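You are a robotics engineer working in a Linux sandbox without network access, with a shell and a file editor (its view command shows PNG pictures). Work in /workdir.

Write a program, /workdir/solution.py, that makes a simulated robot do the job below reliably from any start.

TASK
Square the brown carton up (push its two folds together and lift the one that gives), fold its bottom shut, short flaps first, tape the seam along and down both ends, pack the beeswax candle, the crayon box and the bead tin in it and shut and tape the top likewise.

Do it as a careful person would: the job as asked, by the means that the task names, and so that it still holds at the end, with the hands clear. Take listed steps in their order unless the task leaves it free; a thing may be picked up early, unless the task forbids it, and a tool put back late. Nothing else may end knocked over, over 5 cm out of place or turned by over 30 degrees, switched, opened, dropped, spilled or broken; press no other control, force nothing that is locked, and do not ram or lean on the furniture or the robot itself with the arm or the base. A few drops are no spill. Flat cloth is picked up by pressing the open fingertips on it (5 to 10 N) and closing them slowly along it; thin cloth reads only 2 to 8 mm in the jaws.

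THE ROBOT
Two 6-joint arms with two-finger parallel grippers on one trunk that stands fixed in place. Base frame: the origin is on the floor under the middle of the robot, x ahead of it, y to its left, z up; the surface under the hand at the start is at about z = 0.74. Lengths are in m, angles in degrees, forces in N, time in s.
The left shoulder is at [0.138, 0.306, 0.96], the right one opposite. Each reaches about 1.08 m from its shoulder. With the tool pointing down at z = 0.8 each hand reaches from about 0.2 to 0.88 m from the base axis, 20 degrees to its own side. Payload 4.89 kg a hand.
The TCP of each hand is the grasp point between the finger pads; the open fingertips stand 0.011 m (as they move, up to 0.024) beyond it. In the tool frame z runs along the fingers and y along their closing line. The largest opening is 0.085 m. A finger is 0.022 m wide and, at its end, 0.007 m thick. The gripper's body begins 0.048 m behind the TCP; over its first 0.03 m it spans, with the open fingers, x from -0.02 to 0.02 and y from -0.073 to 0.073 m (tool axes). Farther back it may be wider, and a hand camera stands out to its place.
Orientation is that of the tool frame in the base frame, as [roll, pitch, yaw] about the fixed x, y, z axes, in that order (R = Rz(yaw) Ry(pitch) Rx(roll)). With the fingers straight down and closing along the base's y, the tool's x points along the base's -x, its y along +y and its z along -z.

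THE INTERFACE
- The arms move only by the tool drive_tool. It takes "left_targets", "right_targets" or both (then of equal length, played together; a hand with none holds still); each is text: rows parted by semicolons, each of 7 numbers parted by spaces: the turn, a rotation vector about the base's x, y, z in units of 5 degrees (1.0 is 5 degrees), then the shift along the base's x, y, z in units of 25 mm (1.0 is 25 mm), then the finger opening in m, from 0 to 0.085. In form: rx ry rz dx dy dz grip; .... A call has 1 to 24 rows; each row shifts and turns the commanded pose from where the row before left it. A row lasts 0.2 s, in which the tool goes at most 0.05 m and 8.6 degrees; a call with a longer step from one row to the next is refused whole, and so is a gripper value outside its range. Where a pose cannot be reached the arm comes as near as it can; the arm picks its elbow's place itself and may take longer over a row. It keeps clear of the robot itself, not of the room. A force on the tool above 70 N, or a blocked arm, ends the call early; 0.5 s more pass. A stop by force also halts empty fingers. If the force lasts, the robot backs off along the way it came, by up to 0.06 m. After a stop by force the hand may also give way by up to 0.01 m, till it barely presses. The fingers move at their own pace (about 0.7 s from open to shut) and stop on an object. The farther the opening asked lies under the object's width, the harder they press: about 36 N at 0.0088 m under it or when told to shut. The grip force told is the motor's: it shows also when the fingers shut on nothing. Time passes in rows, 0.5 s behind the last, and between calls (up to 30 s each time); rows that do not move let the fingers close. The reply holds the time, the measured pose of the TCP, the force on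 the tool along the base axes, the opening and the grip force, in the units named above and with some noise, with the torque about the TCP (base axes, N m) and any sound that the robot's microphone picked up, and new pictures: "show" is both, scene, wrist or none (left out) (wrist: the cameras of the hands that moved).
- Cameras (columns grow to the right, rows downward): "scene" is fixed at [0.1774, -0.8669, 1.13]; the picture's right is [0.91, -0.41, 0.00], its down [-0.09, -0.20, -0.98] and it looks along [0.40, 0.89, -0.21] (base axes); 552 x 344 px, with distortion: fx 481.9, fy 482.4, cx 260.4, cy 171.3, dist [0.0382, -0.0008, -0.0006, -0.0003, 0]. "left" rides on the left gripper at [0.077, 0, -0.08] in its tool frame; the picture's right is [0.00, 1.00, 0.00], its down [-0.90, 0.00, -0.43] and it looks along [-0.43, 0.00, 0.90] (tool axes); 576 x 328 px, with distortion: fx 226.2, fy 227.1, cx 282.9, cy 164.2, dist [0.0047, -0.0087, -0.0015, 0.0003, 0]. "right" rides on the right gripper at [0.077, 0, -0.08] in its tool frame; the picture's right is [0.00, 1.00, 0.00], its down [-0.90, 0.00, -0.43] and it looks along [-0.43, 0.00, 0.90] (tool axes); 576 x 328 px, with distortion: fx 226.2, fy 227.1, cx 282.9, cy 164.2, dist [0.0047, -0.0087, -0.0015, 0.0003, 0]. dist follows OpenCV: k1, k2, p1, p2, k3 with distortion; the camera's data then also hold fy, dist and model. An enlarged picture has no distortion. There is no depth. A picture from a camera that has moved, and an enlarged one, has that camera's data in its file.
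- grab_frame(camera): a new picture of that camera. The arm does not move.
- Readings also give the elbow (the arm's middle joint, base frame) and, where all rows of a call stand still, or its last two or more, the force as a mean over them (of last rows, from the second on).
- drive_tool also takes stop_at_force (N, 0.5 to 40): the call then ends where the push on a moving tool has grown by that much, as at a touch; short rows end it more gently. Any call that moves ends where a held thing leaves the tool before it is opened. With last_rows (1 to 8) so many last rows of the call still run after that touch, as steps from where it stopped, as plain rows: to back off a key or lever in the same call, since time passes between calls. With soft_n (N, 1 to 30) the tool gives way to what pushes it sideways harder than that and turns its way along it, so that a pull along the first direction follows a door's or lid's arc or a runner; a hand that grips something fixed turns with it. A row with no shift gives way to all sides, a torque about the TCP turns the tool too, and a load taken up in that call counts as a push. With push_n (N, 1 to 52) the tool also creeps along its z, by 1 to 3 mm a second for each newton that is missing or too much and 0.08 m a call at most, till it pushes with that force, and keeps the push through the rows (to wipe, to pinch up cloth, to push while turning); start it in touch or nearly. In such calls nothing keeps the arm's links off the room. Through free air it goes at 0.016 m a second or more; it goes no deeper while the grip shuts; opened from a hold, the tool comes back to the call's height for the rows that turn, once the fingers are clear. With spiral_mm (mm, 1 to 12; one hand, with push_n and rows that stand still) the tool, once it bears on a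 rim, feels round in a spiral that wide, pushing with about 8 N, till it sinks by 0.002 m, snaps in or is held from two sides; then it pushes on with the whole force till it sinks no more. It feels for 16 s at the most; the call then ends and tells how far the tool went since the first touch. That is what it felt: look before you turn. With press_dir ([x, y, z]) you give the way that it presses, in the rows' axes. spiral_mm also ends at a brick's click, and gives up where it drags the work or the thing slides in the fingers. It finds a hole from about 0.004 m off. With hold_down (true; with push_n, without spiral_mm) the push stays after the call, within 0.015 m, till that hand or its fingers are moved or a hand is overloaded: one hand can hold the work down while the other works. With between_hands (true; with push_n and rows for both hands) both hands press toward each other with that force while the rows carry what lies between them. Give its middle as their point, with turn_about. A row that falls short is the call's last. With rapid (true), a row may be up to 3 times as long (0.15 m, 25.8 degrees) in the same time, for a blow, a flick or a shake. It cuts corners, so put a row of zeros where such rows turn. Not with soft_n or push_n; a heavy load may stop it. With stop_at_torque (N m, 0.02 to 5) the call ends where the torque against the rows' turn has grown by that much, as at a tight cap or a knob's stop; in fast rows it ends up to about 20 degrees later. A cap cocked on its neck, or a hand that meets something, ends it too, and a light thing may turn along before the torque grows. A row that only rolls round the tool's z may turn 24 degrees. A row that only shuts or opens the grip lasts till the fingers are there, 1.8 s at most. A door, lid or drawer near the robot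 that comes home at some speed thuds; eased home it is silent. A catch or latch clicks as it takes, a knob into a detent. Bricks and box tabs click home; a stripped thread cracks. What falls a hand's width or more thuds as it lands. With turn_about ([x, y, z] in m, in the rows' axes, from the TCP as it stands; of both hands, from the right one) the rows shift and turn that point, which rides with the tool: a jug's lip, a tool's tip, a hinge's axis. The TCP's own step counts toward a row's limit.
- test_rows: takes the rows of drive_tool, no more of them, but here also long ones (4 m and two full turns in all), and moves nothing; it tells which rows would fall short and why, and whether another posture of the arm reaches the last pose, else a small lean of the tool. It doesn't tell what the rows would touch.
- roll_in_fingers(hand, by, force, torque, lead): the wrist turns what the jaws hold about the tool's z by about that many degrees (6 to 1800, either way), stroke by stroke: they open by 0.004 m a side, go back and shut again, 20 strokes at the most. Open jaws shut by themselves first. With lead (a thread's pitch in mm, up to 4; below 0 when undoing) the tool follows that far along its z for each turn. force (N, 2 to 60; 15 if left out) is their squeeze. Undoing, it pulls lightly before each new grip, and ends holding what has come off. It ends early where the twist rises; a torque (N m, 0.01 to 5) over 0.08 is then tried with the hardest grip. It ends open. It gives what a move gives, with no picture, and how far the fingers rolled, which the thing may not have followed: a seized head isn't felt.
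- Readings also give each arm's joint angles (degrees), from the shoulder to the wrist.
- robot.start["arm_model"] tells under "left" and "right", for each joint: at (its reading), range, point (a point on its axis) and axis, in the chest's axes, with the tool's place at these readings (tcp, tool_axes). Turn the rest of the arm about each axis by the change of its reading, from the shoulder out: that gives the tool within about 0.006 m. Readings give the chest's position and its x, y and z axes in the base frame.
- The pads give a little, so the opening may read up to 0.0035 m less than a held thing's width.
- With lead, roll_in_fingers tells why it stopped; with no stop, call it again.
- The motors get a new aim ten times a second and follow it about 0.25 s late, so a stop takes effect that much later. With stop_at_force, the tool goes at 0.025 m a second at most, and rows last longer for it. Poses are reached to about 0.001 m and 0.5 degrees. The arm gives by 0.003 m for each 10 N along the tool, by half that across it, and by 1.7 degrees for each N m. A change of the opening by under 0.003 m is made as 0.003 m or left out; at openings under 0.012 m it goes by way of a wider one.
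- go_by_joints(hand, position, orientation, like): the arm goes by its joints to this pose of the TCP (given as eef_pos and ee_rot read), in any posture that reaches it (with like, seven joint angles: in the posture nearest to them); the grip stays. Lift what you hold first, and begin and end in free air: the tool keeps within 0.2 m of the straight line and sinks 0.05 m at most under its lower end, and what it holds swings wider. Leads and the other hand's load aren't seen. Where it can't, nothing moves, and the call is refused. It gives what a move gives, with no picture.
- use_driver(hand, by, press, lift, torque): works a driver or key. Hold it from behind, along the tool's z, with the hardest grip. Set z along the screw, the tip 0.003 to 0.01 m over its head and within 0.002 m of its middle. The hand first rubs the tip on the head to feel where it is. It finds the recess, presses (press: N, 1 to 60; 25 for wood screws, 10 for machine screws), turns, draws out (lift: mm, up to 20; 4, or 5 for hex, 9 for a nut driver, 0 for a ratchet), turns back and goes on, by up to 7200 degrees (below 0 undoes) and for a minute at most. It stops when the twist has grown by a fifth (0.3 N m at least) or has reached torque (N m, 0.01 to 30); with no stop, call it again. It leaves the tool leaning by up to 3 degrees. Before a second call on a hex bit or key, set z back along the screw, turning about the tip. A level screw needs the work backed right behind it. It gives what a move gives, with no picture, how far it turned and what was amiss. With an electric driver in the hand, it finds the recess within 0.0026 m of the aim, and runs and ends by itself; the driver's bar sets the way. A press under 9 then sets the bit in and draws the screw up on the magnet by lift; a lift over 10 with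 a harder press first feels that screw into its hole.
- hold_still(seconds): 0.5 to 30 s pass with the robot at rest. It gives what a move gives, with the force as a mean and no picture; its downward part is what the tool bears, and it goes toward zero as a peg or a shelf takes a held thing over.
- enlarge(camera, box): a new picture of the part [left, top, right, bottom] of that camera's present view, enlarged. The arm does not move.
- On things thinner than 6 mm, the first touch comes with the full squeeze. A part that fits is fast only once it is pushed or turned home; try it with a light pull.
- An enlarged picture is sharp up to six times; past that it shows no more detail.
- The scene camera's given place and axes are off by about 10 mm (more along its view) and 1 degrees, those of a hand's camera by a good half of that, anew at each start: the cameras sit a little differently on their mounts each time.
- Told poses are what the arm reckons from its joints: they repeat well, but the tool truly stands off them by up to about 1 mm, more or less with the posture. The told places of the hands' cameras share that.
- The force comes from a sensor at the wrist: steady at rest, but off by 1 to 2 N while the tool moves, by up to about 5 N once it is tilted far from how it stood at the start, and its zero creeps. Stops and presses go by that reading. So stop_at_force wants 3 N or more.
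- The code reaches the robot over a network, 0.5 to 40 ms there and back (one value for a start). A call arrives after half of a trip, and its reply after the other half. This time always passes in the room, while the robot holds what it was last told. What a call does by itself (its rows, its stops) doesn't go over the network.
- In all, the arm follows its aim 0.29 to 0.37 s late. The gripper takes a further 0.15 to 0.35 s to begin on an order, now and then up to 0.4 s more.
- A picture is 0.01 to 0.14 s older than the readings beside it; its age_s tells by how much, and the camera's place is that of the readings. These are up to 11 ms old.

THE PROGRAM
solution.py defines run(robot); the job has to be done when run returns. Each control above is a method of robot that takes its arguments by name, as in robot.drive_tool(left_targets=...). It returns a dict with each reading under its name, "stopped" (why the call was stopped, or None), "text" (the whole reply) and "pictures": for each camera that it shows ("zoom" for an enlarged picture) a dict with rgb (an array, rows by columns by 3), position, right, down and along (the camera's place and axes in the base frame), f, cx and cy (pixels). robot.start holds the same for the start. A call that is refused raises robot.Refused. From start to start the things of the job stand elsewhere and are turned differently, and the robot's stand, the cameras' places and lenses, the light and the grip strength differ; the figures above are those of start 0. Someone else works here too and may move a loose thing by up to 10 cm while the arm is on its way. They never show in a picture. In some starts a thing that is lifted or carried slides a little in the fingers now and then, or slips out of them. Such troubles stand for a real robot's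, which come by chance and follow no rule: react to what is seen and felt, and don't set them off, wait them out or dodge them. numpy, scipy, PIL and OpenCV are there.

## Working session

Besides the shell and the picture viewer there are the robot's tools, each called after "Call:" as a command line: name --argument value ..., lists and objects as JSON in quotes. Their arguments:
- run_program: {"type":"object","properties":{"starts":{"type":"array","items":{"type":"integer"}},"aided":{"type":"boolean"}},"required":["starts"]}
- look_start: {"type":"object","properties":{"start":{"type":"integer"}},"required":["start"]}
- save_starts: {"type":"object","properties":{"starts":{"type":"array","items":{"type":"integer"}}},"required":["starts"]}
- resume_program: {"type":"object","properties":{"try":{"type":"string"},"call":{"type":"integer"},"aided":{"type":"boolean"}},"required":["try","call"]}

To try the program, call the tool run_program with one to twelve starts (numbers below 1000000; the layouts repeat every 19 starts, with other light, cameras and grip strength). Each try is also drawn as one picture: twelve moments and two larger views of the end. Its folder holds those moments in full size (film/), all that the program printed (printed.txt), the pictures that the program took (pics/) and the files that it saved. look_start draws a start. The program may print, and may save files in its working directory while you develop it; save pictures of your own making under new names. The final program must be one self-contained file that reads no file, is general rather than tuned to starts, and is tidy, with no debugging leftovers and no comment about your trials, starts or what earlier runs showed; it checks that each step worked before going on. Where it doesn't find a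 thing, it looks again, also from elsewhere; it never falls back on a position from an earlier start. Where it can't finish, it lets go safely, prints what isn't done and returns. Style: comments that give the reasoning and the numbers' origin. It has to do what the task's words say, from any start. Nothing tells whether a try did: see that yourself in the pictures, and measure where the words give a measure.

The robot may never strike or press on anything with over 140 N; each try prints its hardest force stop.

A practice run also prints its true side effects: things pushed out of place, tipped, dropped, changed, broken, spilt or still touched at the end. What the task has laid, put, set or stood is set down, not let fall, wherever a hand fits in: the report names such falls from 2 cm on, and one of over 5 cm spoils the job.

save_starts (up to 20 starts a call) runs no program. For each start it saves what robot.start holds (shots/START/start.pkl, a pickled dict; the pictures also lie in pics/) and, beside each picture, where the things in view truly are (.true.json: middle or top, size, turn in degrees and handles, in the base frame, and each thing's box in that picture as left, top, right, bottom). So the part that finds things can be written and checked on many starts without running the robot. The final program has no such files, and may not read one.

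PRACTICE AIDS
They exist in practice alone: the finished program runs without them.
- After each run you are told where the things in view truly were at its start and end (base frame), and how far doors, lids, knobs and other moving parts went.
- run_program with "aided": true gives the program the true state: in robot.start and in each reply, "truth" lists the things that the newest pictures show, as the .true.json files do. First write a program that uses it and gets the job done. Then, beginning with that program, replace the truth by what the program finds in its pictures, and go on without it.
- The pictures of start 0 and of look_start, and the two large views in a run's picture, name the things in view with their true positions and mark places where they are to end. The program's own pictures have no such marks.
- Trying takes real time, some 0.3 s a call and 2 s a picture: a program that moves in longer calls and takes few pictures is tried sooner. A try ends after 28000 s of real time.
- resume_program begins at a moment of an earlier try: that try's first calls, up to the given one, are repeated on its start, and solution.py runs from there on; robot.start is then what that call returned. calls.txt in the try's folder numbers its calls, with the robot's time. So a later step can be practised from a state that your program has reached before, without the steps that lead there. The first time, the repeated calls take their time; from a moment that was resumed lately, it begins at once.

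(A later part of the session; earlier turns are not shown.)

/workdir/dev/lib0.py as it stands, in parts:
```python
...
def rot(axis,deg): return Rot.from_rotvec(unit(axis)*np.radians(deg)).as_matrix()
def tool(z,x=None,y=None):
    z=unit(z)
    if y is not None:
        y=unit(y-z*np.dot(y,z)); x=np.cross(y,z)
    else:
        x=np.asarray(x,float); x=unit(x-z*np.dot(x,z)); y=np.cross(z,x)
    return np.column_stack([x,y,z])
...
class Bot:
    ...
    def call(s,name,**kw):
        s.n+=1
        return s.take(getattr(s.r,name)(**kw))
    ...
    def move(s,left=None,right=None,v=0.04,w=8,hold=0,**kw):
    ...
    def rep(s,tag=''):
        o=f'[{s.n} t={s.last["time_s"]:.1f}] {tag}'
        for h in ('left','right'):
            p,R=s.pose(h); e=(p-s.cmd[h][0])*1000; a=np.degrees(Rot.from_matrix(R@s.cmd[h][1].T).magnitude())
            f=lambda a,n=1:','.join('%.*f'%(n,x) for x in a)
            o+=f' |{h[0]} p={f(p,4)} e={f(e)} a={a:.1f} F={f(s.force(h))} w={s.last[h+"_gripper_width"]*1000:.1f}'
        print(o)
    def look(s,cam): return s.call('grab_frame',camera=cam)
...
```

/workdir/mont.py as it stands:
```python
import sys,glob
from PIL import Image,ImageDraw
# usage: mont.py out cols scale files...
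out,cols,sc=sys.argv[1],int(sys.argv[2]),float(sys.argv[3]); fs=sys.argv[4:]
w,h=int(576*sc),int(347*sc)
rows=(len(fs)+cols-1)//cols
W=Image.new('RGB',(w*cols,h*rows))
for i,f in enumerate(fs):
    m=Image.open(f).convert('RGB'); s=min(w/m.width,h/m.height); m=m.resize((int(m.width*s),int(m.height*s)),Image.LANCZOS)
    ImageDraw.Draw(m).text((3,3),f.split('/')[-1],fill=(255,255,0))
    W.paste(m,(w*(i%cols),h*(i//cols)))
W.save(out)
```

```bash
cd /workdir; cat > dev/k1.py <<'E'
import sys; sys.path.insert(0,'dev')
from lib0 import *; from kin import ik
def gunR(psi,a):
    "psi: azimuth of -gun z; a: handle elevation from travel direction"
    n=rot(Z,psi)@X; d=np.cross(Z,n); t=np.radians(a)
    gx=-np.cos(t)*d-np.sin(t)*Z; gz=-n
    return np.column_stack([gx,np.cross(gz,gx),gz]),d
def gripT(phi,flip=False):
    f=np.radians(phi); return tool([np.sin(f),0,-np.cos(f)],y=-Y if flip else Y)
G=np.array([-0.065,-0.0175,0]); ROL=np.array([0.141,-0.048,0])
for C in ([0.645,0.06],[0.5,0.06],[0.6,-0.4],[0.72,-0.15]):
  for psi in (0,30,60,90):
    for phi in (0,30,45):
        o=f'C={C} psi={psi} phi={phi} '
        for s,z,a in ((-0.125,0.798,100),(-0.125,0.86,80),(0,0.86,50),(0.125,0.798,30),(0.125,0.798,60)):
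            Rg,d=gunR(psi,a); P=np.array([*C,z])+s*d
            p=P+Rg@(G-ROL); R=Rg@gripT(phi); k=ik('right',p,R)
            o+='| '+(' '.join('%4.0f'%x for x in k[0][2:]) if k else 'none')
        print(o)
E
python3 dev/k1.py
```

```text
C=[0.645, 0.06] psi=0 phi=0 |  116  250  113 -170|  108  236  121  170|   70  219  138  140| none|   45  209  143  150
C=[0.645, 0.06] psi=0 phi=30 |  122  205  101 -162|  108  184  121 -171|   66  154  151 -176| none|   49  145  148 -164
C=[0.645, 0.06] psi=0 phi=45 |  118  180   95 -162|  101  157  117 -164|   54  114  146 -153| none|   35  110  141 -146
C=[0.645, 0.06] psi=30 phi=0 |  105  243   67 -170|  107  236   75  170|   97  234  101  140|   74  231  117  120|   88  233  110  150
C=[0.645, 0.06] psi=30 phi=30 |  108  196   65  176|  106  190   85  166|   93  193  125  152|   65  192  147  140|   86  188  125  166
C=[0.645, 0.06] psi=30 phi=45 |  103  169   67  170|   99  165   90  166|   86  165  131  165|   60  155  155  166|   80  160  128  178
C=[0.645, 0.06] psi=60 phi=0 |   76  226   34 -170|   88  225   38  170|  109  241   56  140|  111  255   76  120|  112  248   66  150
C=[0.645, 0.06] psi=60 phi=30 |   84  166   41  150|   93  176   54  144|  112  207   86  134|  109  230  115  123|  115  209   90  146
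C=[0.645, 0.06] psi=60 phi=45 |   76  141   50  141|   87  155   65  139|  108  188  101  137|  104  211  131  131|  110  187  101  150
C=[0.645, 0.06] psi=90 phi=0 |   21  196    8 -170|   53  207    8  170|  102  236   12  140|  125  267   18  120|  116  250   15  150
C=[0.645, 0.06] psi=90 phi=30 |   48  111   30  109|   73  139   34  110|  119  198   44  110|  140  253   59  107|  131  202   44  117
C=[0.645, 0.06] psi=90 phi=45 |   35   96   44  107|   67  127   49  109|  118  187   62  110|  140  244   83  109|  129  188   63  117
C=[0.5, 0.06] psi=0 phi=0 |  133  263  123 -170|  123  245  132  170|   84  226  149  140|   28  204  156  120|   62  218  153  150
C=[0.5, 0.06] psi=0 phi=30 |  140  211  108 -158|  123  183  130 -164|   83  143  156 -158|   26   87  165 -141|   67  139  152 -148
C=[0.5, 0.06] psi=0 phi=45 |  136  183   99 -157|  116  155  123 -155|   70  106  147 -137| none|   55  108  142 -133
C=[0.5, 0.06] psi=30 phi=0 |  128  259   70 -170|  127  247   81  170|  110  241  113  140|   83  236  129  120|   98  239  122  150
C=[0.5, 0.06] psi=30 phi=30 |  131  206   67  177|  125  196   90  169|  105  193  135  160|   76  186  156  152|   97  187  135  175
C=[0.5, 0.06] psi=30 phi=45 |  125  177   69  172|  117  169   94  170|   98  161  138  177|   71  136  159 -170|   91  156  134 -170
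C=[0.5, 0.06] psi=60 phi=0 |  104  243   35 -170|  113  239   40  170|  126  251   66  140|  118  261   92  120|  125  257   79  150
C=[0.5, 0.06] psi=60 phi=30 |  110  179   42  152|  116  186   56  146|  125  212   98  139|  113  230  130  129|  125  213  103  153
C=[0.5, 0.06] psi=60 phi=45 |  103  153   51  143|  109  163   68  143|  119  190  111  145|  109  205  144  143|  119  188  112  159
C=[0.5, 0.06] psi=90 phi=0 |   71  223    9 -170|   87  225   10  170|  124  250   17  140|  140  -76   29  120|  135  265   22  150
C=[0.5, 0.06] psi=90 phi=30 |   83  131   30  113|   99  153   35  114|  136  208   50  116|  148  265   78  113|  145  215   53  125
C=[0.5, 0.06] psi=90 phi=45 |   75  117   44  111|   94  140   50  113|  134  194   70  117|  145  248  104  117|  141  195   72  126
C=[0.6, -0.4] psi=0 phi=0 |  134  264   37 -170|  140  254   46  170|  138  259   89  140|  117  260  118  120|  129  261  105  150
C=[0.6, -0.4] psi=0 phi=30 |  137  192   44  155|  138  192   63  152|  132  211  120  150|  111  216  150  143|  127  209  124  165
C=[0.6, -0.4] psi=0 phi=45 |  130  163   53  147|  130  167   75  150|  126  182  129  161|  108  174  157  173|  121  178  127  177
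C=[0.6, -0.4] psi=30 phi=0 |  107  244   13 -170|  118  242   15  170|  146  266   30  140|  147  -65   64  120|  150  283   44  150
C=[0.6, -0.4] psi=30 phi=30 |  115  151   31  121|  125  168   38  122|  150  218   69  127|  144  259  117  124|  153  226   79  141
C=[0.6, -0.4] psi=30 phi=45 |  107  133   45  117|  118  151   54  121|  144  197   91  131|  140  233  136  135|  146  198   96  145
C=[0.6, -0.4] psi=60 phi=0 |   75   27    8   10|   86   25    9  -10|  126   39   15  -40|  162   65   35  -60|  143   48   21  -30
C=[0.6, -0.4] psi=60 phi=30 |   87   99   31   81|  105  118   29   78|  151  151   24   66| none|  158  111   26   52
C=[0.6, -0.4] psi=60 phi=45 |   82  100   45   88|  102  121   45   87|  150  165   42   85| none|  159  141   42   82
C=[0.6, -0.4] psi=90 phi=0 |   42   11   27   10|   58   13   30  -10|  105   35   43  -40|  135   61   65  -60|  121   46   53  -30
C=[0.6, -0.4] psi=90 phi=30 |   56   60   41   52|   78   70   36   39|  122   69   35   -8|  150   65   61  -55|  132   66   48   -8
C=[0.6, -0.4] psi=90 phi=45 |   56   71   52   63|   82   88   46   54|  131   93   36   14|  157   53   64  -57|  138   78   48    6
C=[0.72, -0.15] psi=0 phi=0 |  120  253   82 -170|  118  242   92  170|   96  233  118  140|   63  224  132  120|   81  229  126  150
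C=[0.72, -0.15] psi=0 phi=30 |  123  205   77 -176|  116  193   99  174|   90  184  138  163|   55  171  158  155|   81  177  137  178
C=[0.72, -0.15] psi=0 phi=45 |  118  178   76  180|  108  167  101  177|   83  150  140 -179|   47  119  159 -166|   74  146  136 -167
C=[0.72, -0.15] psi=30 phi=0 |   99  239   44 -170|  106  235   50  170|  114  243   75  140|  104  250   97  120|  111  247   86  150
C=[0.72, -0.15] psi=30 phi=30 |  103  184   48  160|  108  186   64  153|  113  207  104  142|   99  219  132  130|  111  206  108  155
C=[0.72, -0.15] psi=30 phi=45 |   97  157   55  151|  101  163   74  150|  106  184  116  149|   94  194  145  145|  105  181  115  162
C=[0.72, -0.15] psi=60 phi=0 |   63  218   16 -170|   80  221   18  170|  115  244   28  140|  129  271   43  120|  125  257   34  150
C=[0.72, -0.15] psi=60 phi=30 |   76  140   32  126|   91  160   39  125|  125  209   60  122|  135  251   88  116|  133  214   63  132
C=[0.72, -0.15] psi=60 phi=45 |   67  120   45  120|   85  143   54  121|  123  193   79  123|  132  236  110  120|  129  194   80  133
C=[0.72, -0.15] psi=90 phi=0 | none|   26   -2    8  -10|   93   31   11  -40|  129   58   17  -60|  112   43   13  -30
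C=[0.72, -0.15] psi=90 phi=30 |   29   74   31   81|   66  105   29   79|  123  162   25   74|  158  225   18   62|  136  152   26   68
C=[0.72, -0.15] psi=90 phi=45 |   15   69   45   87|   63  108   45   86|  125  170   42   85|  160  247   37   82|  137  162   42   83
```

```bash
cd /workdir; cat > dev/e6.py <<'E'
def gunR(psi,a):
    n=rot(Z,psi)@X; d=np.cross(Z,n); t=np.radians(a)
    gx=-np.cos(t)*d-np.sin(t)*Z; gz=-n
    return np.column_stack([gx,np.cross(gz,gx),gz])
G=np.array([-0.065,-0.0175,0]); ROL=np.array([0.141,-0.048,0]); PHI=35
GT=tool([np.sin(np.radians(PHI)),0,-np.cos(np.radians(PHI))],y=Y)
def gp(P,a,psi=90):
    Rg=gunR(psi,a); return (np.array(P)+Rg@(G-ROL),Rg@GT,0.0)
def run(robot):
    b=Bot(robot); g=b.truth['blue tape gun']; Rg=rot(Z,g['yaw']); p=np.array(g['centre'])+Rg@G; R=Rg@GT
    RL=tool([0,-np.cos(.7),-np.sin(.7)],x=Z); pl=np.array([0.72,0.12,0.748+0.0155])
    b.move(right=[(p-0.1*R[:,2]+0.05*Z,R,0.06),(p,R)],left=[(pl+0.1*Z,RL),(pl+0.01*Z,RL)]); b.rep('at gun')
    b.move(right=(p,R,0.0),hold=2); b.rep('grip')
    b.move(left=(pl-0.02*Z,RL),v=0.005,stop_at_force=8); b.move(left=(b.cmd['left'][0]-0.003*Z,RL),hold=2); b.rep('left down')
    b.move(right=(p+0.15*Z,R),hold=3); b.rep('lifted'); print(b.last['text'])
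    P=np.array([0.80,-0.03,0.759])
    b.move(right=gp(P+0.05*Z,55),hold=3); b.rep('over'); print(b.last['right_joint angles'],b.last['right_wrist_torque'])
    def pic(tag):
        b.call('enlarge',camera='left',box=[130,0,440,176]); print(tag,[t for k,t in b.truth.items() if 'tape' in k])
    def go(P,a,tag,v=0.008,**k):
        b.move(right=gp(P,a),v=v,hold=3,**k); b.rep(tag); print('    ',b.last.get('right_mean force'),b.last['right_wrist_torque'],[ (k,v) for k,v in b.last.items() if 'sound' in k])
    pic('over')
    go(P-0.01*Z,55,'touch',stop_at_force=4); pic('touch')
    P=P-0.006*Z
    go(P,55,'press')
    for dx in (0.02,0.05,0.10): go(P-dx*X,55,'roll')
    pic('rolled')
    P=P-0.1*X
    go(P+[-0.03,0,0.03],55,'up'); pic('up')
    for a in (80,100,120,135,145):
        go(P+[-0.03,0,0.03],a,'tilt %d'%a)
        if a>110: pic('tilt')
    print(b.last['text'])
    go(P+[-0.03,0,0.08],145,'away'); pic('away')
    b.move(right=gp(P+[-0.03,0,0.15],80)); b.look('left'); b.look('scene')
E
cat dev/lib0.py dev/e6.py > solution.py
```

```text
(no output)
```

Call:
run_program --starts '[14]' --aided true

```text
start 14: the program ran to its end; ended at 47 s after 29 calls; force stops 0; side effects: parcel left is still touched; parcel left top is still touched; parcel gun is still touched; picture: runs/012_start14/film.png
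truly, at the start (base frame, m): brown carton middle [0.712, 0.116, 0.742], turned -90.0 degrees; beeswax candle middle [0.802, 0.424, 0.765], turned 101.0 degrees; brown carton inside top [0.667, 0.115, 0.818], turned -90.0 degrees; crayon box middle [0.716, 0.407, 0.763], turned 101.0 degrees; bead tin middle [0.63, 0.39, 0.763], turned 101.0 degrees; brown carton back bottom flap middle [0.624, -0.035, 0.751], turned to 0.0 degrees (shut 90.0, open 0.0); brown carton right bottom flap middle [0.628, -0.07, 0.744], turned to -0.0 degrees (shut 90.0, open 0.0); brown carton back wall middle [0.713, -0.034, 0.751], turned to 178.0 degrees (shut 90.0, open 0.0); brown carton front bottom flap middle [0.623, 0.115, 0.742], turned to 0.0 degrees (shut 90.0, open 0.0); brown carton left bottom flap middle [0.627, 0.15, 0.748], turned to 0.0 degrees (shut 90.0, open 0.0); red project board middle [0.716, 0.407, 0.744], turned 101.0 degrees; brown carton left wall middle [0.712, 0.151, 0.748], turned to 2.0 degrees (shut 90.0, open 0.0); brown carton back top flap middle [0.802, -0.034, 0.751], turned to 0.0 degrees (shut 90.0, open 0.0); blue tape gun middle [0.669, -0.248, 0.769], turned -11.0 degrees; brown carton front top flap middle [0.801, 0.116, 0.742], turned to 0.0 degrees (shut 90.0, open 0.0); brown carton left top flap middle [0.797, 0.151, 0.748], turned to 0.0 degrees (shut 90.0, open 0.0)
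truly, at the end (base frame, m): brown carton middle [0.714, 0.115, 0.742], turned -90.0 degrees; beeswax candle middle [0.802, 0.424, 0.765], turned 101.0 degrees; brown carton inside top [0.669, 0.115, 0.818], turned -90.0 degrees; crayon box middle [0.716, 0.407, 0.763], turned 101.0 degrees; bead tin middle [0.63, 0.39, 0.763], turned 101.0 degrees; brown carton left wall middle [0.714, 0.15, 0.748], turned to 2.0 degrees (shut 90.0, open 0.0); brown carton front top flap middle [0.803, 0.115, 0.742], turned to 0.1 degrees (shut 90.0, open 0.0); brown carton left top flap middle [0.799, 0.15, 0.748], turned to 0.3 degrees (shut 90.0, open 0.0); brown carton left bottom flap middle [0.629, 0.15, 0.748], turned to 0.0 degrees (shut 90.0, open 0.0); brown carton front bottom flap middle [0.625, 0.115, 0.742], turned to 0.0 degrees (shut 90.0, open 0.0); blue tape gun middle [0.685, -0.028, 1.061], turned 14.0 degrees; brown carton back wall middle [0.714, -0.035, 0.751], turned to 178.0 degrees (shut 90.0, open 0.0); brown carton back top flap middle [0.803, -0.035, 0.751], turned to 0.4 degrees (shut 90.0, open 0.0); brown carton back bottom flap middle [0.625, -0.035, 0.751], turned to 0.0 degrees (shut 90.0, open 0.0); brown carton right bottom flap middle [0.629, -0.07, 0.744], turned to -0.0 degrees (shut 90.0, open 0.0); leaflet middle [0.979, 0.105, 0.873], turned -88.0 degrees
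truly, parts that move: brown carton back bottom flap turns from 90 (shut) to 0 (open) degrees: 0 at the start, 0 to 0 on the way, 0 at the end; brown carton right bottom flap turns from 90 (shut) to 0 (open) degrees: -0 at the start, -0 to -0 on the way, -0 at the end; brown carton back wall turns from 90 (shut) to 0 (open) degrees: 178 at the start, 178 to 178 on the way, 178 at the end; brown carton front bottom flap turns from 90 (shut) to 0 (open) degrees: 0 at the start, 0 to 0 on the way, 0 at the end; brown carton left bottom flap turns from 90 (shut) to 0 (open) degrees: 0 at the start, 0 to 0 on the way, 0 at the end; brown carton left wall turns from 90 (shut) to 0 (open) degrees: 2 at the start, 2 to 2 on the way, 2 at the end; brown carton back top flap turns from 90 (shut) to 0 (open) degrees: 0 at the start, 0 to 0.6 on the way, 0.4 at the end; brown carton front top flap turns from 90 (shut) to 0 (open) degrees: 0 at the start, 0 to 0.1 on the way, 0.1 at the end
ilt 120 |l p=0.7205,0.1194,0.7663 e=0.0,-0.1,3.0 a=0.2 F=-0.5,-1.0,0.5 w=85.1 |r p=0.7999,-0.0310,0.9459 e=0.5,-1.0,-0.3 a=0.4 F=2.1,-1.1,-1.9 w=22.0
     [2.21, -1.33, -1.38] [-0.1, -0.05, 0.21] []
tilt [{'name': 'blue tape gun', 'centre': [0.777, -0.029, 0.872], 'size': [0.307, 0.125, 0.058], 'yaw': 171.0, 'tilt': 94, 'foot_top_z': [0.707, 1.037], 'handles': [[0.81, -0.036, 0.961]]}]
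[21 t=40.9] tilt 135 |l p=0.7205,0.1195,0.7663 e=0.0,0.0,3.0 a=0.2 F=0.0,-1.0,-0.2 w=85.1 |r p=0.8387,-0.0304,0.9067 e=1.5,-0.4,-0.4 a=0.6 F=2.8,-1.6,-0.7 w=22.0
     [2.45, -1.22, -0.33] [-0.22, -0.27, 0.24] []
tilt [{'name': 'blue tape gun', 'centre': [0.798, -0.028, 0.841], 'size': [0.307, 0.125, 0.058], 'yaw': 173.0, 'tilt': 93, 'foot_top_z': [0.687, 0.995], 'handles': [[0.852, -0.035, 0.919]]}]
[23 t=41.9] tilt 145 |l p=0.7205,0.1195,0.7663 e=0.0,0.0,3.0 a=0.2 F=0.0,-1.0,-0.4 w=85.1 |r p=0.8389,-0.0308,0.9057 e=-17.3,-0.8,29.5 a=10.0 F=2.8,-1.5,-0.3 w=22.0
     None [-0.2, -0.24, 0.23] []
tilt [{'name': 'blue tape gun', 'centre': [0.799, -0.028, 0.84], 'size': [0.307, 0.125, 0.058], 'yaw': 173.0, 'tilt': 93, 'foot_top_z': [0.686, 0.994], 'handles': [[0.852, -0.036, 0.918]]}]
time_s: 41.9
left_eef_pos: [0.7205, 0.1195, 0.7663]
left_ee_rot: [-179.9, -50.0, -89.9]
left_ft_force: [0.0, -1.0, -0.4]
left_wrist_torque: [-0.1, 0.0, 0.01]
left_gripper_width: 0.0851
left_gripper_force: 0.1
left_joint angles: [-1.7, 49.0, 0.0, 94.0, 141.3, 40.0, 87.6]
left_elbow: [0.381, 0.4221, 1.2392]
right_eef_pos: [0.8389, -0.0308, 0.9057]
right_ee_rot: [-119.6, -35.5, 44.1]
right_ft_force: [2.8, -1.5, -0.3]
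right_wrist_torque: [-0.2, -0.24, 0.23]
right_gripper_width: 0.022
right_gripper_force: 25.7
right_joint angles: [3.6, 81.9, 0.0, 1.1, 42.3, 32.1, 95.3]
right_elbow: [0.479, -0.386, 1.0201]
right hand out of reach, approached as far as the arm can: row 1 (row 1: joint 3 at its end (1 is at the shoulder); short by 0.007 m and 2.0 degrees)
right joints allow a turn about the tool's z of: [80.0, -270.0]
chest position: [0.0002, -0.0001, 0.9601]
chest axes: [[1.0, 0.0, -0.0001], [0.0, 1.0, 0.0], [0.0001, 0.0, 1.0]]
[25 t=43.8] away |l p=0.7205,0.1195,0.7663 e=0.0,0.0,3.0 a=0.2 F=-0.1,-0.9,0.0 w=85.1 |r p=0.8361,-0.0319,0.9407 e=-20.1,-1.9,14.5 a=9.9 F=2.8,-1.2,-1.3 w=22.0
     None [-0.18, -0.23, 0.26] []
away [{'name': 'blue tape gun', 'centre': [0.796, -0.029, 0.875], 'size': [0.307, 0.125, 0.058], 'yaw': 173.0, 'tilt': 93, 'foot_top_z': [0.721, 1.029], 'handles': [[0.849, -0.037, 0.953]]}]
```

```bash
cd /workdir; cut -c1-250 runs/012_start14/printed.txt | head -50; ls runs/012_start14/pics/*.png; python3 mont.py m.png 3 1 $(ls runs/012_start14/pics/*.png | tail -n +4)
```

```text
[1 t=4.0] at gun |l p=0.7195,0.1194,0.7739 e=-0.5,-0.6,0.4 a=0.1 F=0.7,-1.0,-0.9 w=85.1 |r p=0.6026,-0.2521,0.7689 e=0.7,0.7,-0.1 a=0.1 F=-0.6,-1.5,-0.3 w=60.5
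[2 t=6.1] grip |l p=0.7194,0.1191,0.7731 e=-0.6,-0.9,-0.4 a=0.1 F=0.5,-1.3,-1.1 w=85.1 |r p=0.6026,-0.2521,0.7687 e=0.7,0.7,-0.3 a=0.1 F=-0.3,-2.2,-0.4 w=22.0
   stopped: stopped in row 4 (left hand): the force on the tool changed by as much as was asked; the c
[4 t=8.6] left down |l p=0.7206,0.1195,0.7660 e=0.1,0.0,2.7 a=0.2 F=-1.1,-0.9,5.4 w=85.1 |r p=0.6025,-0.2522,0.7688 e=0.6,0.6,-0.2 a=0.1 F=0.0,-1.7,-0.6 w=22.0
[5 t=10.7] lifted |l p=0.7206,0.1195,0.7660 e=0.1,0.0,2.7 a=0.2 F=-1.2,-0.9,5.5 w=85.1 |r p=0.6024,-0.2526,0.9191 e=0.5,0.2,0.1 a=0.2 F=-0.3,-1.5,-4.4 w=22.0
time_s: 10.7
left_eef_pos: [0.7206, 0.1195, 0.766]
left_ee_rot: [-179.9, -50.1, -90.0]
left_ft_force: [-1.2, -0.9, 5.5]
left_mean force: [-0.81, -0.76, 5.4]
left_wrist_torque: [-0.11, 0.09, -0.06]
left_gripper_width: 0.0851
left_gripper_force: 0.0
left_joint angles: [-1.7, 49.1, 0.0, 94.0, 141.3, 39.9, 87.6]
left_elbow: [0.3809, 0.422, 1.2381]
right_eef_pos: [0.6024, -0.2526, 0.9191]
right_ee_rot: [-180.0, 34.8, 168.9]
right_ft_force: [-0.3, -1.5, -4.4]
right_mean force: [-0.7, -1.11, -4.61]
right_wrist_torque: [0.13, 0.37, 0.11]
right_gripper_width: 0.022
right_gripper_force: 25.5
right_joint angles: [8.2, 14.3, 0.0, 127.6, 175.2, 100.8, 16.0]
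right_elbow: [0.163, -0.398, 1.3721]
right joints allow a turn about the tool's z of: [160.0, -190.0]
chest position: [-0.0, -0.0002, 0.9601]
chest axes: [[1.0, 0.0, 0.0001], [0.0, 1.0, 0.0001], [-0.0001, -0.0001, 1.0]]
[6 t=14.7] over |l p=0.7207,0.1195,0.7660 e=0.2,0.0,2.7 a=0.2 F=-1.2,-0.7,5.9 w=85.1 |r p=0.7076,-0.0298,0.9950 e=0.8,0.2,-0.2 a=0.4 F=2.5,-2.6,-2.6 w=22.0
[5.8, 32.6, 0.0, 101.8, 175.1, 38.8, 97.6] [0.01, 0.6, 0.39]
over [{'name': 'blue tape gun', 'centre': [0.76, -0.025, 0.949], 'size': [0.307, 0.125, 0.058], 'yaw': 11.0, 'tilt': 95, 'foot_top_z': [0.786, 1.113], 'handles': [[0.693, -0.035, 1.016]]}]
   stopped: stopped in row 7 (right hand): the force on the tool changed by as much as was asked; the 
[8 t=17.4] touch |l p=0.7207,0.1196,0.7663 e=0.2,0.1,3.0 a=0.2 F=0.8,-0.7,-0.3 w=85.1 |r p=0.7079,-0.0292,0.9551 e=0.0,0.0,0.0 a=0.0 F=2.6,-2.7,-0.8 w=22.0
     None [0.02, 0.42, 0.4] []
touch [{'name': 'blue tape gun', 'centre': [0.76, -0.025, 0.91], 'size': [0.307, 0.125, 0.058], 'yaw': 10.0, 'tilt': 95, 'foot_top_z': [0.746, 1.073], 'handles': [[0.692, -0.035, 0.976]]}]
[10 t=19.0] press |l p=0.7205,0.1194,0.7678 e=0.0,-0.1,4.5 a=0.3 F=0.3,-1.1,2.6 w=85.1 |r p=0.7056,-0.0314,0.9464 e=-1.2,-1.4,7.2 a=3.0 F=1.2,-2.2,14.6 w=22.4
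     [1.17, -2.26, 14.61] [0.03, -0.88, 0.42] []
[11 t=20.9] roll |l p=0.7205,0.1195,0.7674 e=0.0,0.0,4.1 a=0.2 F=0.4,-1.1,1.8 w=85.1 |r p=0.6872,-0.0312,0.9441 e=0.4,-1.2,4.9 a=2.9 F=3.8,-2.8,9.5 w=23.1
     [3.44, -2.77, 9.79] [0.04, -0.92, 0.44] []
[12 t=22.9] roll |l p=0.7205,0.1195,0.7674 e=0.0,0.0,4.1 a=0.2 F=0.2,-1.1,1.8 w=85.1 |r p=0.6571,-0.0321,0.9445 e=0.3,-2.1,5.3 a=2.8 F=3.6,-1.8,8.5 w=23.4
     [3.54, -1.75, 8.77] [0.04, -0.96, 0.36] []
[13 t=25.5] roll |l p=0.7205,0.1195,0.7674 e=0.0,0.0,4.1 a=0.1 F=0.1,-0.7,1.8 w=85.1 |r p=0.6072,-0.0316,0.9442 e=0.4,-1.6,5.0 a=2.9 F=3.9,-2.8,9.3 w=23.4
     [3.53, -2.8, 9.35] [-0.06, -0.92, 0.39] []
rolled [{'name': 'blue tape gun', 'centre': [0.663, -0.027, 0.904], 'size': [0.307, 0.125, 0.058], 'yaw': 8.0, 'tilt': 92, 'foot_top_z': [0.747, 1.062], 'handles': [[0.59, -0.036, 0.964]]}]
[15 t=28.0] up |l p=0.7205,0.1195,0.7663 e=0.0,0.0,3.0 a=0.2 F=-0.1,-0.5,-0.1 w=85.1 |r p=0.5767,-0.0308,0.9691 e=-0.1,-0.8,-0.1 a=0.5 F=2.2,-2.0,-2.3 w=22.0
     [2.22, -1.89, -2.68] [-0.03, 0.55, 0.32] []
up [{'name': 'blue tape gun', 'centre': [0.629, -0.027, 0.924], 'size': [0.307, 0.125, 0.058], 'yaw': 9.0, 'tilt': 94, 'foot_top_z': [0.76, 1.087], 'handles': [[0.561, -0.036, 0.99]]}]
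[17 t=31.7] tilt 80 |l p=0.7205,0.1194,0.7663 e=0.0,-0.1,3.0 a=0.2 F=-0.5,-1.0,0.0 w=85.1 |r p=0.6641,-0.0311,0.9912 e=-0.2,-1.1,0.0 a=0.3 F=2.9,-1.3,-2.5 w=22.0
     [2.75, -1.78, -2.36] [-0.04, 0.4, 0.35] []
[18 t=34.9] tilt 100 |l p=0.7205,0.1194,0.7663 e=0.0,-0.1,3.0 a=0.2 F=0.1,-1.2,0.1 w=85.1 |r p=0.7367,-0.0305,0.9794 e=0.9,-0.5,-1.2 a=0.3 F=3.2,-1.8,-2.0 w=22.0
     [3.16, -2.0, -2.0] [-0.04, 0.25, 0.34] []
runs/012_start14/pics/000_left.png
runs/012_start14/pics/000_right.png
runs/012_start14/pics/000_scene.png
runs/012_start14/pics/009_zoom.png
runs/012_start14/pics/011_zoom.png
runs/012_start14/pics/017_zoom.png
runs/012_start14/pics/020_zoom.png
runs/012_start14/pics/025_zoom.png
runs/012_start14/pics/028_zoom.png
runs/012_start14/pics/030_zoom.png
runs/012_start14/pics/032_zoom.png
runs/012_start14/pics/035_left.png
runs/012_start14/pics/036_scene.png
```

View /workdir/m.png

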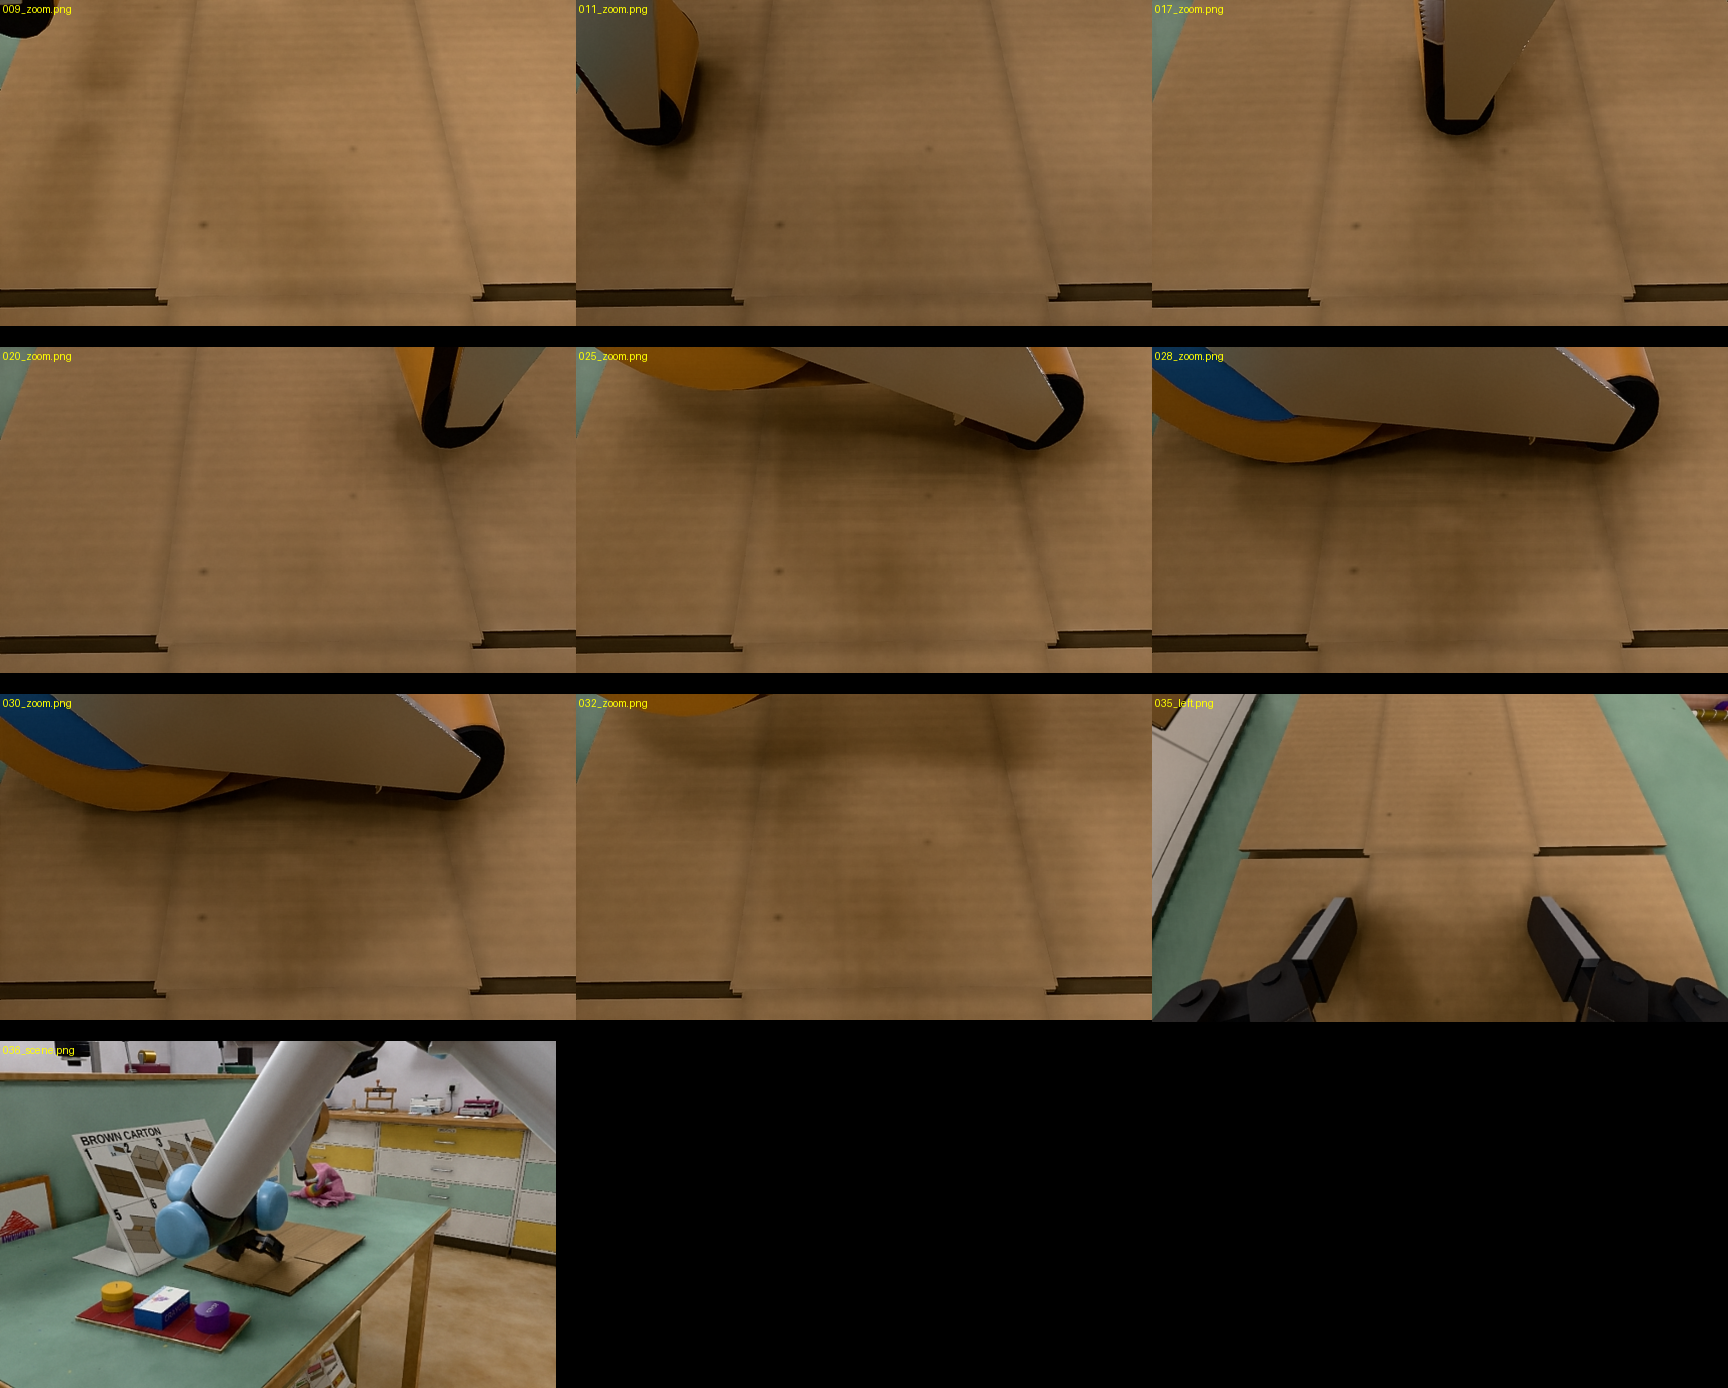

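```bash
cd /workdir; cut -c1-150 runs/012_start14/calls.txt | head -14; cat > dev/e7.py <<'E'
def gunR(psi,a):
    n=rot(Z,psi)@X; d=np.cross(Z,n); t=np.radians(a)
    gx=-np.cos(t)*d-np.sin(t)*Z; gz=-n
    return np.column_stack([gx,np.cross(gz,gx),gz])
G=np.array([-0.065,-0.0175,0]); ROL=np.array([0.141,-0.048,0]); PHI=29.3
GT=tool([np.sin(np.radians(PHI)),0,-np.cos(np.radians(PHI))],y=Y)
def gp(P,a,psi=90):
    Rg=gunR(psi,a); return (np.array(P)+Rg@(G-ROL),Rg@GT,0.0)
def run(robot):
    b=Bot(robot); b.grip['right']=0.0
    def pic(tag):
        b.call('enlarge',camera='left',box=[100,0,470,210]); print(tag,[t for k,t in b.truth.items() if 'tape' in k])
    def go(P,a,tag,v=0.01,**k):
        b.move(right=gp(P,a),v=v,hold=2,**k); b.rep(tag); print('    ',b.last['right_wrist_torque'],[ (k,v) for k,v in b.last.items() if 'sound' in k])
    for a,y in ((25,-0.03),(45,0.0),(85,-0.02)):
        P=np.array([0.78,y,0.754])
        b.move(right=gp(P+0.03*Z,a)); go(P-(0.006 if a<60 else 0)*Z,a,'press %d'%a,v=0.005); P=P-(0.006 if a<60 else 0)*Z
        go(P-0.09*X,a,'roll'); pic('rolled'); go(P+[-0.1,0,0.04],a,'up')
    b.look('left')
E
cat dev/lib0.py dev/e7.py > solution.py
```

```text
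1 4.0 s drive_tool
2 6.1 s drive_tool
3 7.4 s drive_tool
4 8.6 s drive_tool
5 10.7 s drive_tool
6 14.7 s drive_tool
7 14.7 s enlarge
8 17.4 s drive_tool
9 17.4 s enlarge
10 19.0 s drive_tool
11 20.9 s drive_tool
12 22.9 s drive_tool
13 25.5 s drive_tool
14 25.6 s enlarge
```

Call:
resume_program --try "012_start14" --call 6 --aided true

```text
start 14: the program ran to its end; ended at 42 s after 16 calls; force stops 0; side effects: parcel left is still touched; parcel left top is still touched; parcel gun is still touched; picture: runs/013_start14/film.png
truly, at the start (base frame, m): brown carton middle [0.712, 0.116, 0.742], turned -90.0 degrees; beeswax candle middle [0.802, 0.424, 0.765], turned 101.0 degrees; brown carton inside top [0.667, 0.115, 0.818], turned -90.0 degrees; crayon box middle [0.716, 0.407, 0.763], turned 101.0 degrees; bead tin middle [0.63, 0.39, 0.763], turned 101.0 degrees; brown carton back bottom flap middle [0.624, -0.035, 0.751], turned to 0.0 degrees (shut 90.0, open 0.0); brown carton right bottom flap middle [0.628, -0.07, 0.744], turned to -0.0 degrees (shut 90.0, open 0.0); brown carton back wall middle [0.713, -0.034, 0.751], turned to 178.0 degrees (shut 90.0, open 0.0); brown carton front bottom flap middle [0.623, 0.115, 0.742], turned to 0.0 degrees (shut 90.0, open 0.0); brown carton left bottom flap middle [0.627, 0.15, 0.748], turned to 0.0 degrees (shut 90.0, open 0.0); red project board middle [0.716, 0.407, 0.744], turned 101.0 degrees; brown carton left wall middle [0.712, 0.151, 0.748], turned to 2.0 degrees (shut 90.0, open 0.0); brown carton back top flap middle [0.802, -0.034, 0.751], turned to 0.0 degrees (shut 90.0, open 0.0); blue tape gun middle [0.669, -0.248, 0.769], turned -11.0 degrees; brown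 carton front top flap middle [0.801, 0.116, 0.742], turned to 0.0 degrees (shut 90.0, open 0.0); brown carton left top flap middle [0.797, 0.151, 0.748], turned to 0.0 degrees (shut 90.0, open 0.0)
truly, at the end (base frame, m): brown carton middle [0.712, 0.116, 0.742], turned -90.0 degrees; beeswax candle middle [0.802, 0.424, 0.765], turned 101.0 degrees; brown carton inside top [0.668, 0.115, 0.818], turned -90.0 degrees; crayon box middle [0.716, 0.407, 0.763], turned 101.0 degrees; bead tin middle [0.63, 0.39, 0.763], turned 101.0 degrees; brown carton left wall middle [0.712, 0.151, 0.748], turned to 2.0 degrees (shut 90.0, open 0.0); brown carton front top flap middle [0.801, 0.116, 0.742], turned to 0.1 degrees (shut 90.0, open 0.0); brown carton left top flap middle [0.797, 0.151, 0.748], turned to 0.2 degrees (shut 90.0, open 0.0); blue tape gun middle [0.713, -0.037, 0.945], turned -77.0 degrees; brown carton left bottom flap middle [0.627, 0.15, 0.748], turned to 0.0 degrees (shut 90.0, open 0.0); brown carton front bottom flap middle [0.623, 0.115, 0.742], turned to 0.0 degrees (shut 90.0, open 0.0); brown carton back wall middle [0.713, -0.034, 0.751], turned to 178.0 degrees (shut 90.0, open 0.0); brown carton back top flap middle [0.802, -0.034, 0.751], turned to 0.3 degrees (shut 90.0, open 0.0); brown carton back bottom flap middle [0.624, -0.035, 0.751], turned to 0.0 degrees (shut 90.0, open 0.0); brown carton right bottom flap middle [0.628, -0.07, 0.744], turned to -0.0 degrees (shut 90.0, open 0.0); leaflet middle [0.979, 0.105, 0.873], turned -88.0 degrees
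truly, parts that move: brown carton back bottom flap turns from 90 (shut) to 0 (open) degrees: 0 at the start, 0 to 0 on the way, 0 at the end; brown carton right bottom flap turns from 90 (shut) to 0 (open) degrees: -0 at the start, -0 to -0 on the way, -0 at the end; brown carton back wall turns from 90 (shut) to 0 (open) degrees: 178 at the start, 178 to 178 on the way, 178 at the end; brown carton front bottom flap turns from 90 (shut) to 0 (open) degrees: 0 at the start, 0 to 0 on the way, 0 at the end; brown carton left bottom flap turns from 90 (shut) to 0 (open) degrees: 0 at the start, 0 to 0 on the way, 0 at the end; brown carton left wall turns from 90 (shut) to 0 (open) degrees: 2 at the start, 2 to 2 on the way, 2 at the end; brown carton back top flap turns from 90 (shut) to 0 (open) degrees: 0 at the start, 0 to 0.6 on the way, 0.3 at the end; brown carton front top flap turns from 90 (shut) to 0 (open) degrees: 0 at the start, 0 to 0.2 on the way, 0.1 at the end
[2 t=18.7] press 25 |l p=0.7204,0.1194,0.7662 e=0.0,0.0,0.0 a=0.0 F=0.0,-0.8,4.8 w=85.1 |r p=0.6052,-0.0298,0.8664 e=-1.0,0.2,3.7 a=3.4 F=2.2,-2.2,7.7 w=22.7
     [0.06, -0.97, 0.68] []
[3 t=21.6] roll |l p=0.7204,0.1194,0.7662 e=0.0,0.0,0.0 a=0.0 F=0.0,-0.9,5.0 w=85.1 |r p=0.5159,-0.0306,0.8659 e=-0.3,-0.6,3.2 a=3.2 F=2.8,-2.1,5.7 w=22.7
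     [-0.04, -0.93, 0.36] []
rolled [{'name': 'blue tape gun', 'centre': [0.584, -0.02, 0.859], 'size': [0.307, 0.125, 0.058], 'yaw': 12.0, 'tilt': 92, 'foot_top_z': [0.749, 0.97], 'handles': [[0.491, -0.038, 0.874]]}]
[5 t=23.6] up |l p=0.7204,0.1194,0.7662 e=0.0,0.0,0.0 a=0.0 F=-0.6,-0.7,5.6 w=85.1 |r p=0.5060,-0.0298,0.9025 e=-0.2,0.2,-0.2 a=0.2 F=2.9,-2.8,-2.5 w=22.0
     [-0.12, 0.63, 0.52] []
[7 t=27.9] press 45 |l p=0.7204,0.1194,0.7662 e=0.0,0.0,0.0 a=0.0 F=0.3,-1.0,4.7 w=85.1 |r p=0.6550,-0.0004,0.9207 e=-0.9,-0.4,5.5 a=3.6 F=1.9,-1.1,9.5 w=24.1
     [0.07, -0.97, 0.53] []
[8 t=30.7] roll |l p=0.7204,0.1194,0.7662 e=0.0,0.0,0.0 a=0.0 F=0.1,-0.8,4.7 w=85.1 |r p=0.5661,-0.0004,0.9193 e=0.2,-0.4,4.1 a=3.2 F=3.4,-1.8,7.7 w=24.5
     [-0.19, -0.83, 0.43] []
rolled [{'name': 'blue tape gun', 'centre': [0.636, 0.006, 0.889], 'size': [0.307, 0.125, 0.058], 'yaw': 9.0, 'tilt': 91, 'foot_top_z': [0.747, 1.031], 'handles': [[0.551, -0.007, 0.93]]}]
[10 t=32.8] up |l p=0.7204,0.1194,0.7662 e=0.0,0.0,0.0 a=0.0 F=-0.7,-0.8,5.3 w=85.1 |r p=0.5558,0.0001,0.9549 e=-0.1,0.1,-0.3 a=0.3 F=2.1,-2.4,-2.8 w=22.0
     [-0.03, 0.58, 0.37] []
[12 t=37.1] press 85 |l p=0.7204,0.1194,0.7662 e=0.0,0.0,0.0 a=0.1 F=1.8,-1.3,3.4 w=85.1 |r p=0.7930,-0.0207,0.9803 e=0.6,-0.7,18.4 a=2.0 F=4.0,-1.5,35.1 w=22.0
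     [0.19, 0.45, 0.26] []
[13 t=39.9] roll |l p=0.7204,0.1195,0.7662 e=0.0,0.1,0.0 a=0.0 F=-0.8,-0.7,5.4 w=85.1 |r p=0.7023,-0.0208,0.9634 e=-0.1,-0.8,1.5 a=0.2 F=3.6,-1.1,4.7 w=22.0
     [-0.28, 0.33, 0.37] []
rolled [{'name': 'blue tape gun', 'centre': [0.724, -0.037, 0.906], 'size': [0.307, 0.125, 0.058], 'yaw': -77.0, 'tilt': 71, 'foot_top_z': [0.747, 1.065], 'handles': [[0.7, -0.007, 0.993]]}]
[15 t=42.0] up |l p=0.7204,0.1195,0.7662 e=0.0,0.1,0.0 a=0.0 F=-1.0,-0.6,5.6 w=85.1 |r p=0.6916,-0.0201,1.0019 e=-0.8,-0.1,0.0 a=0.3 F=2.7,-2.2,-2.4 w=22.0
     [0.14, 0.34, 0.32] []
```

```bash
cd /workdir; python3 mont.py m.png 2 1.2 $(ls runs/013_start14/pics/*.png | tail -n 4)
```

```text
(no output)
```

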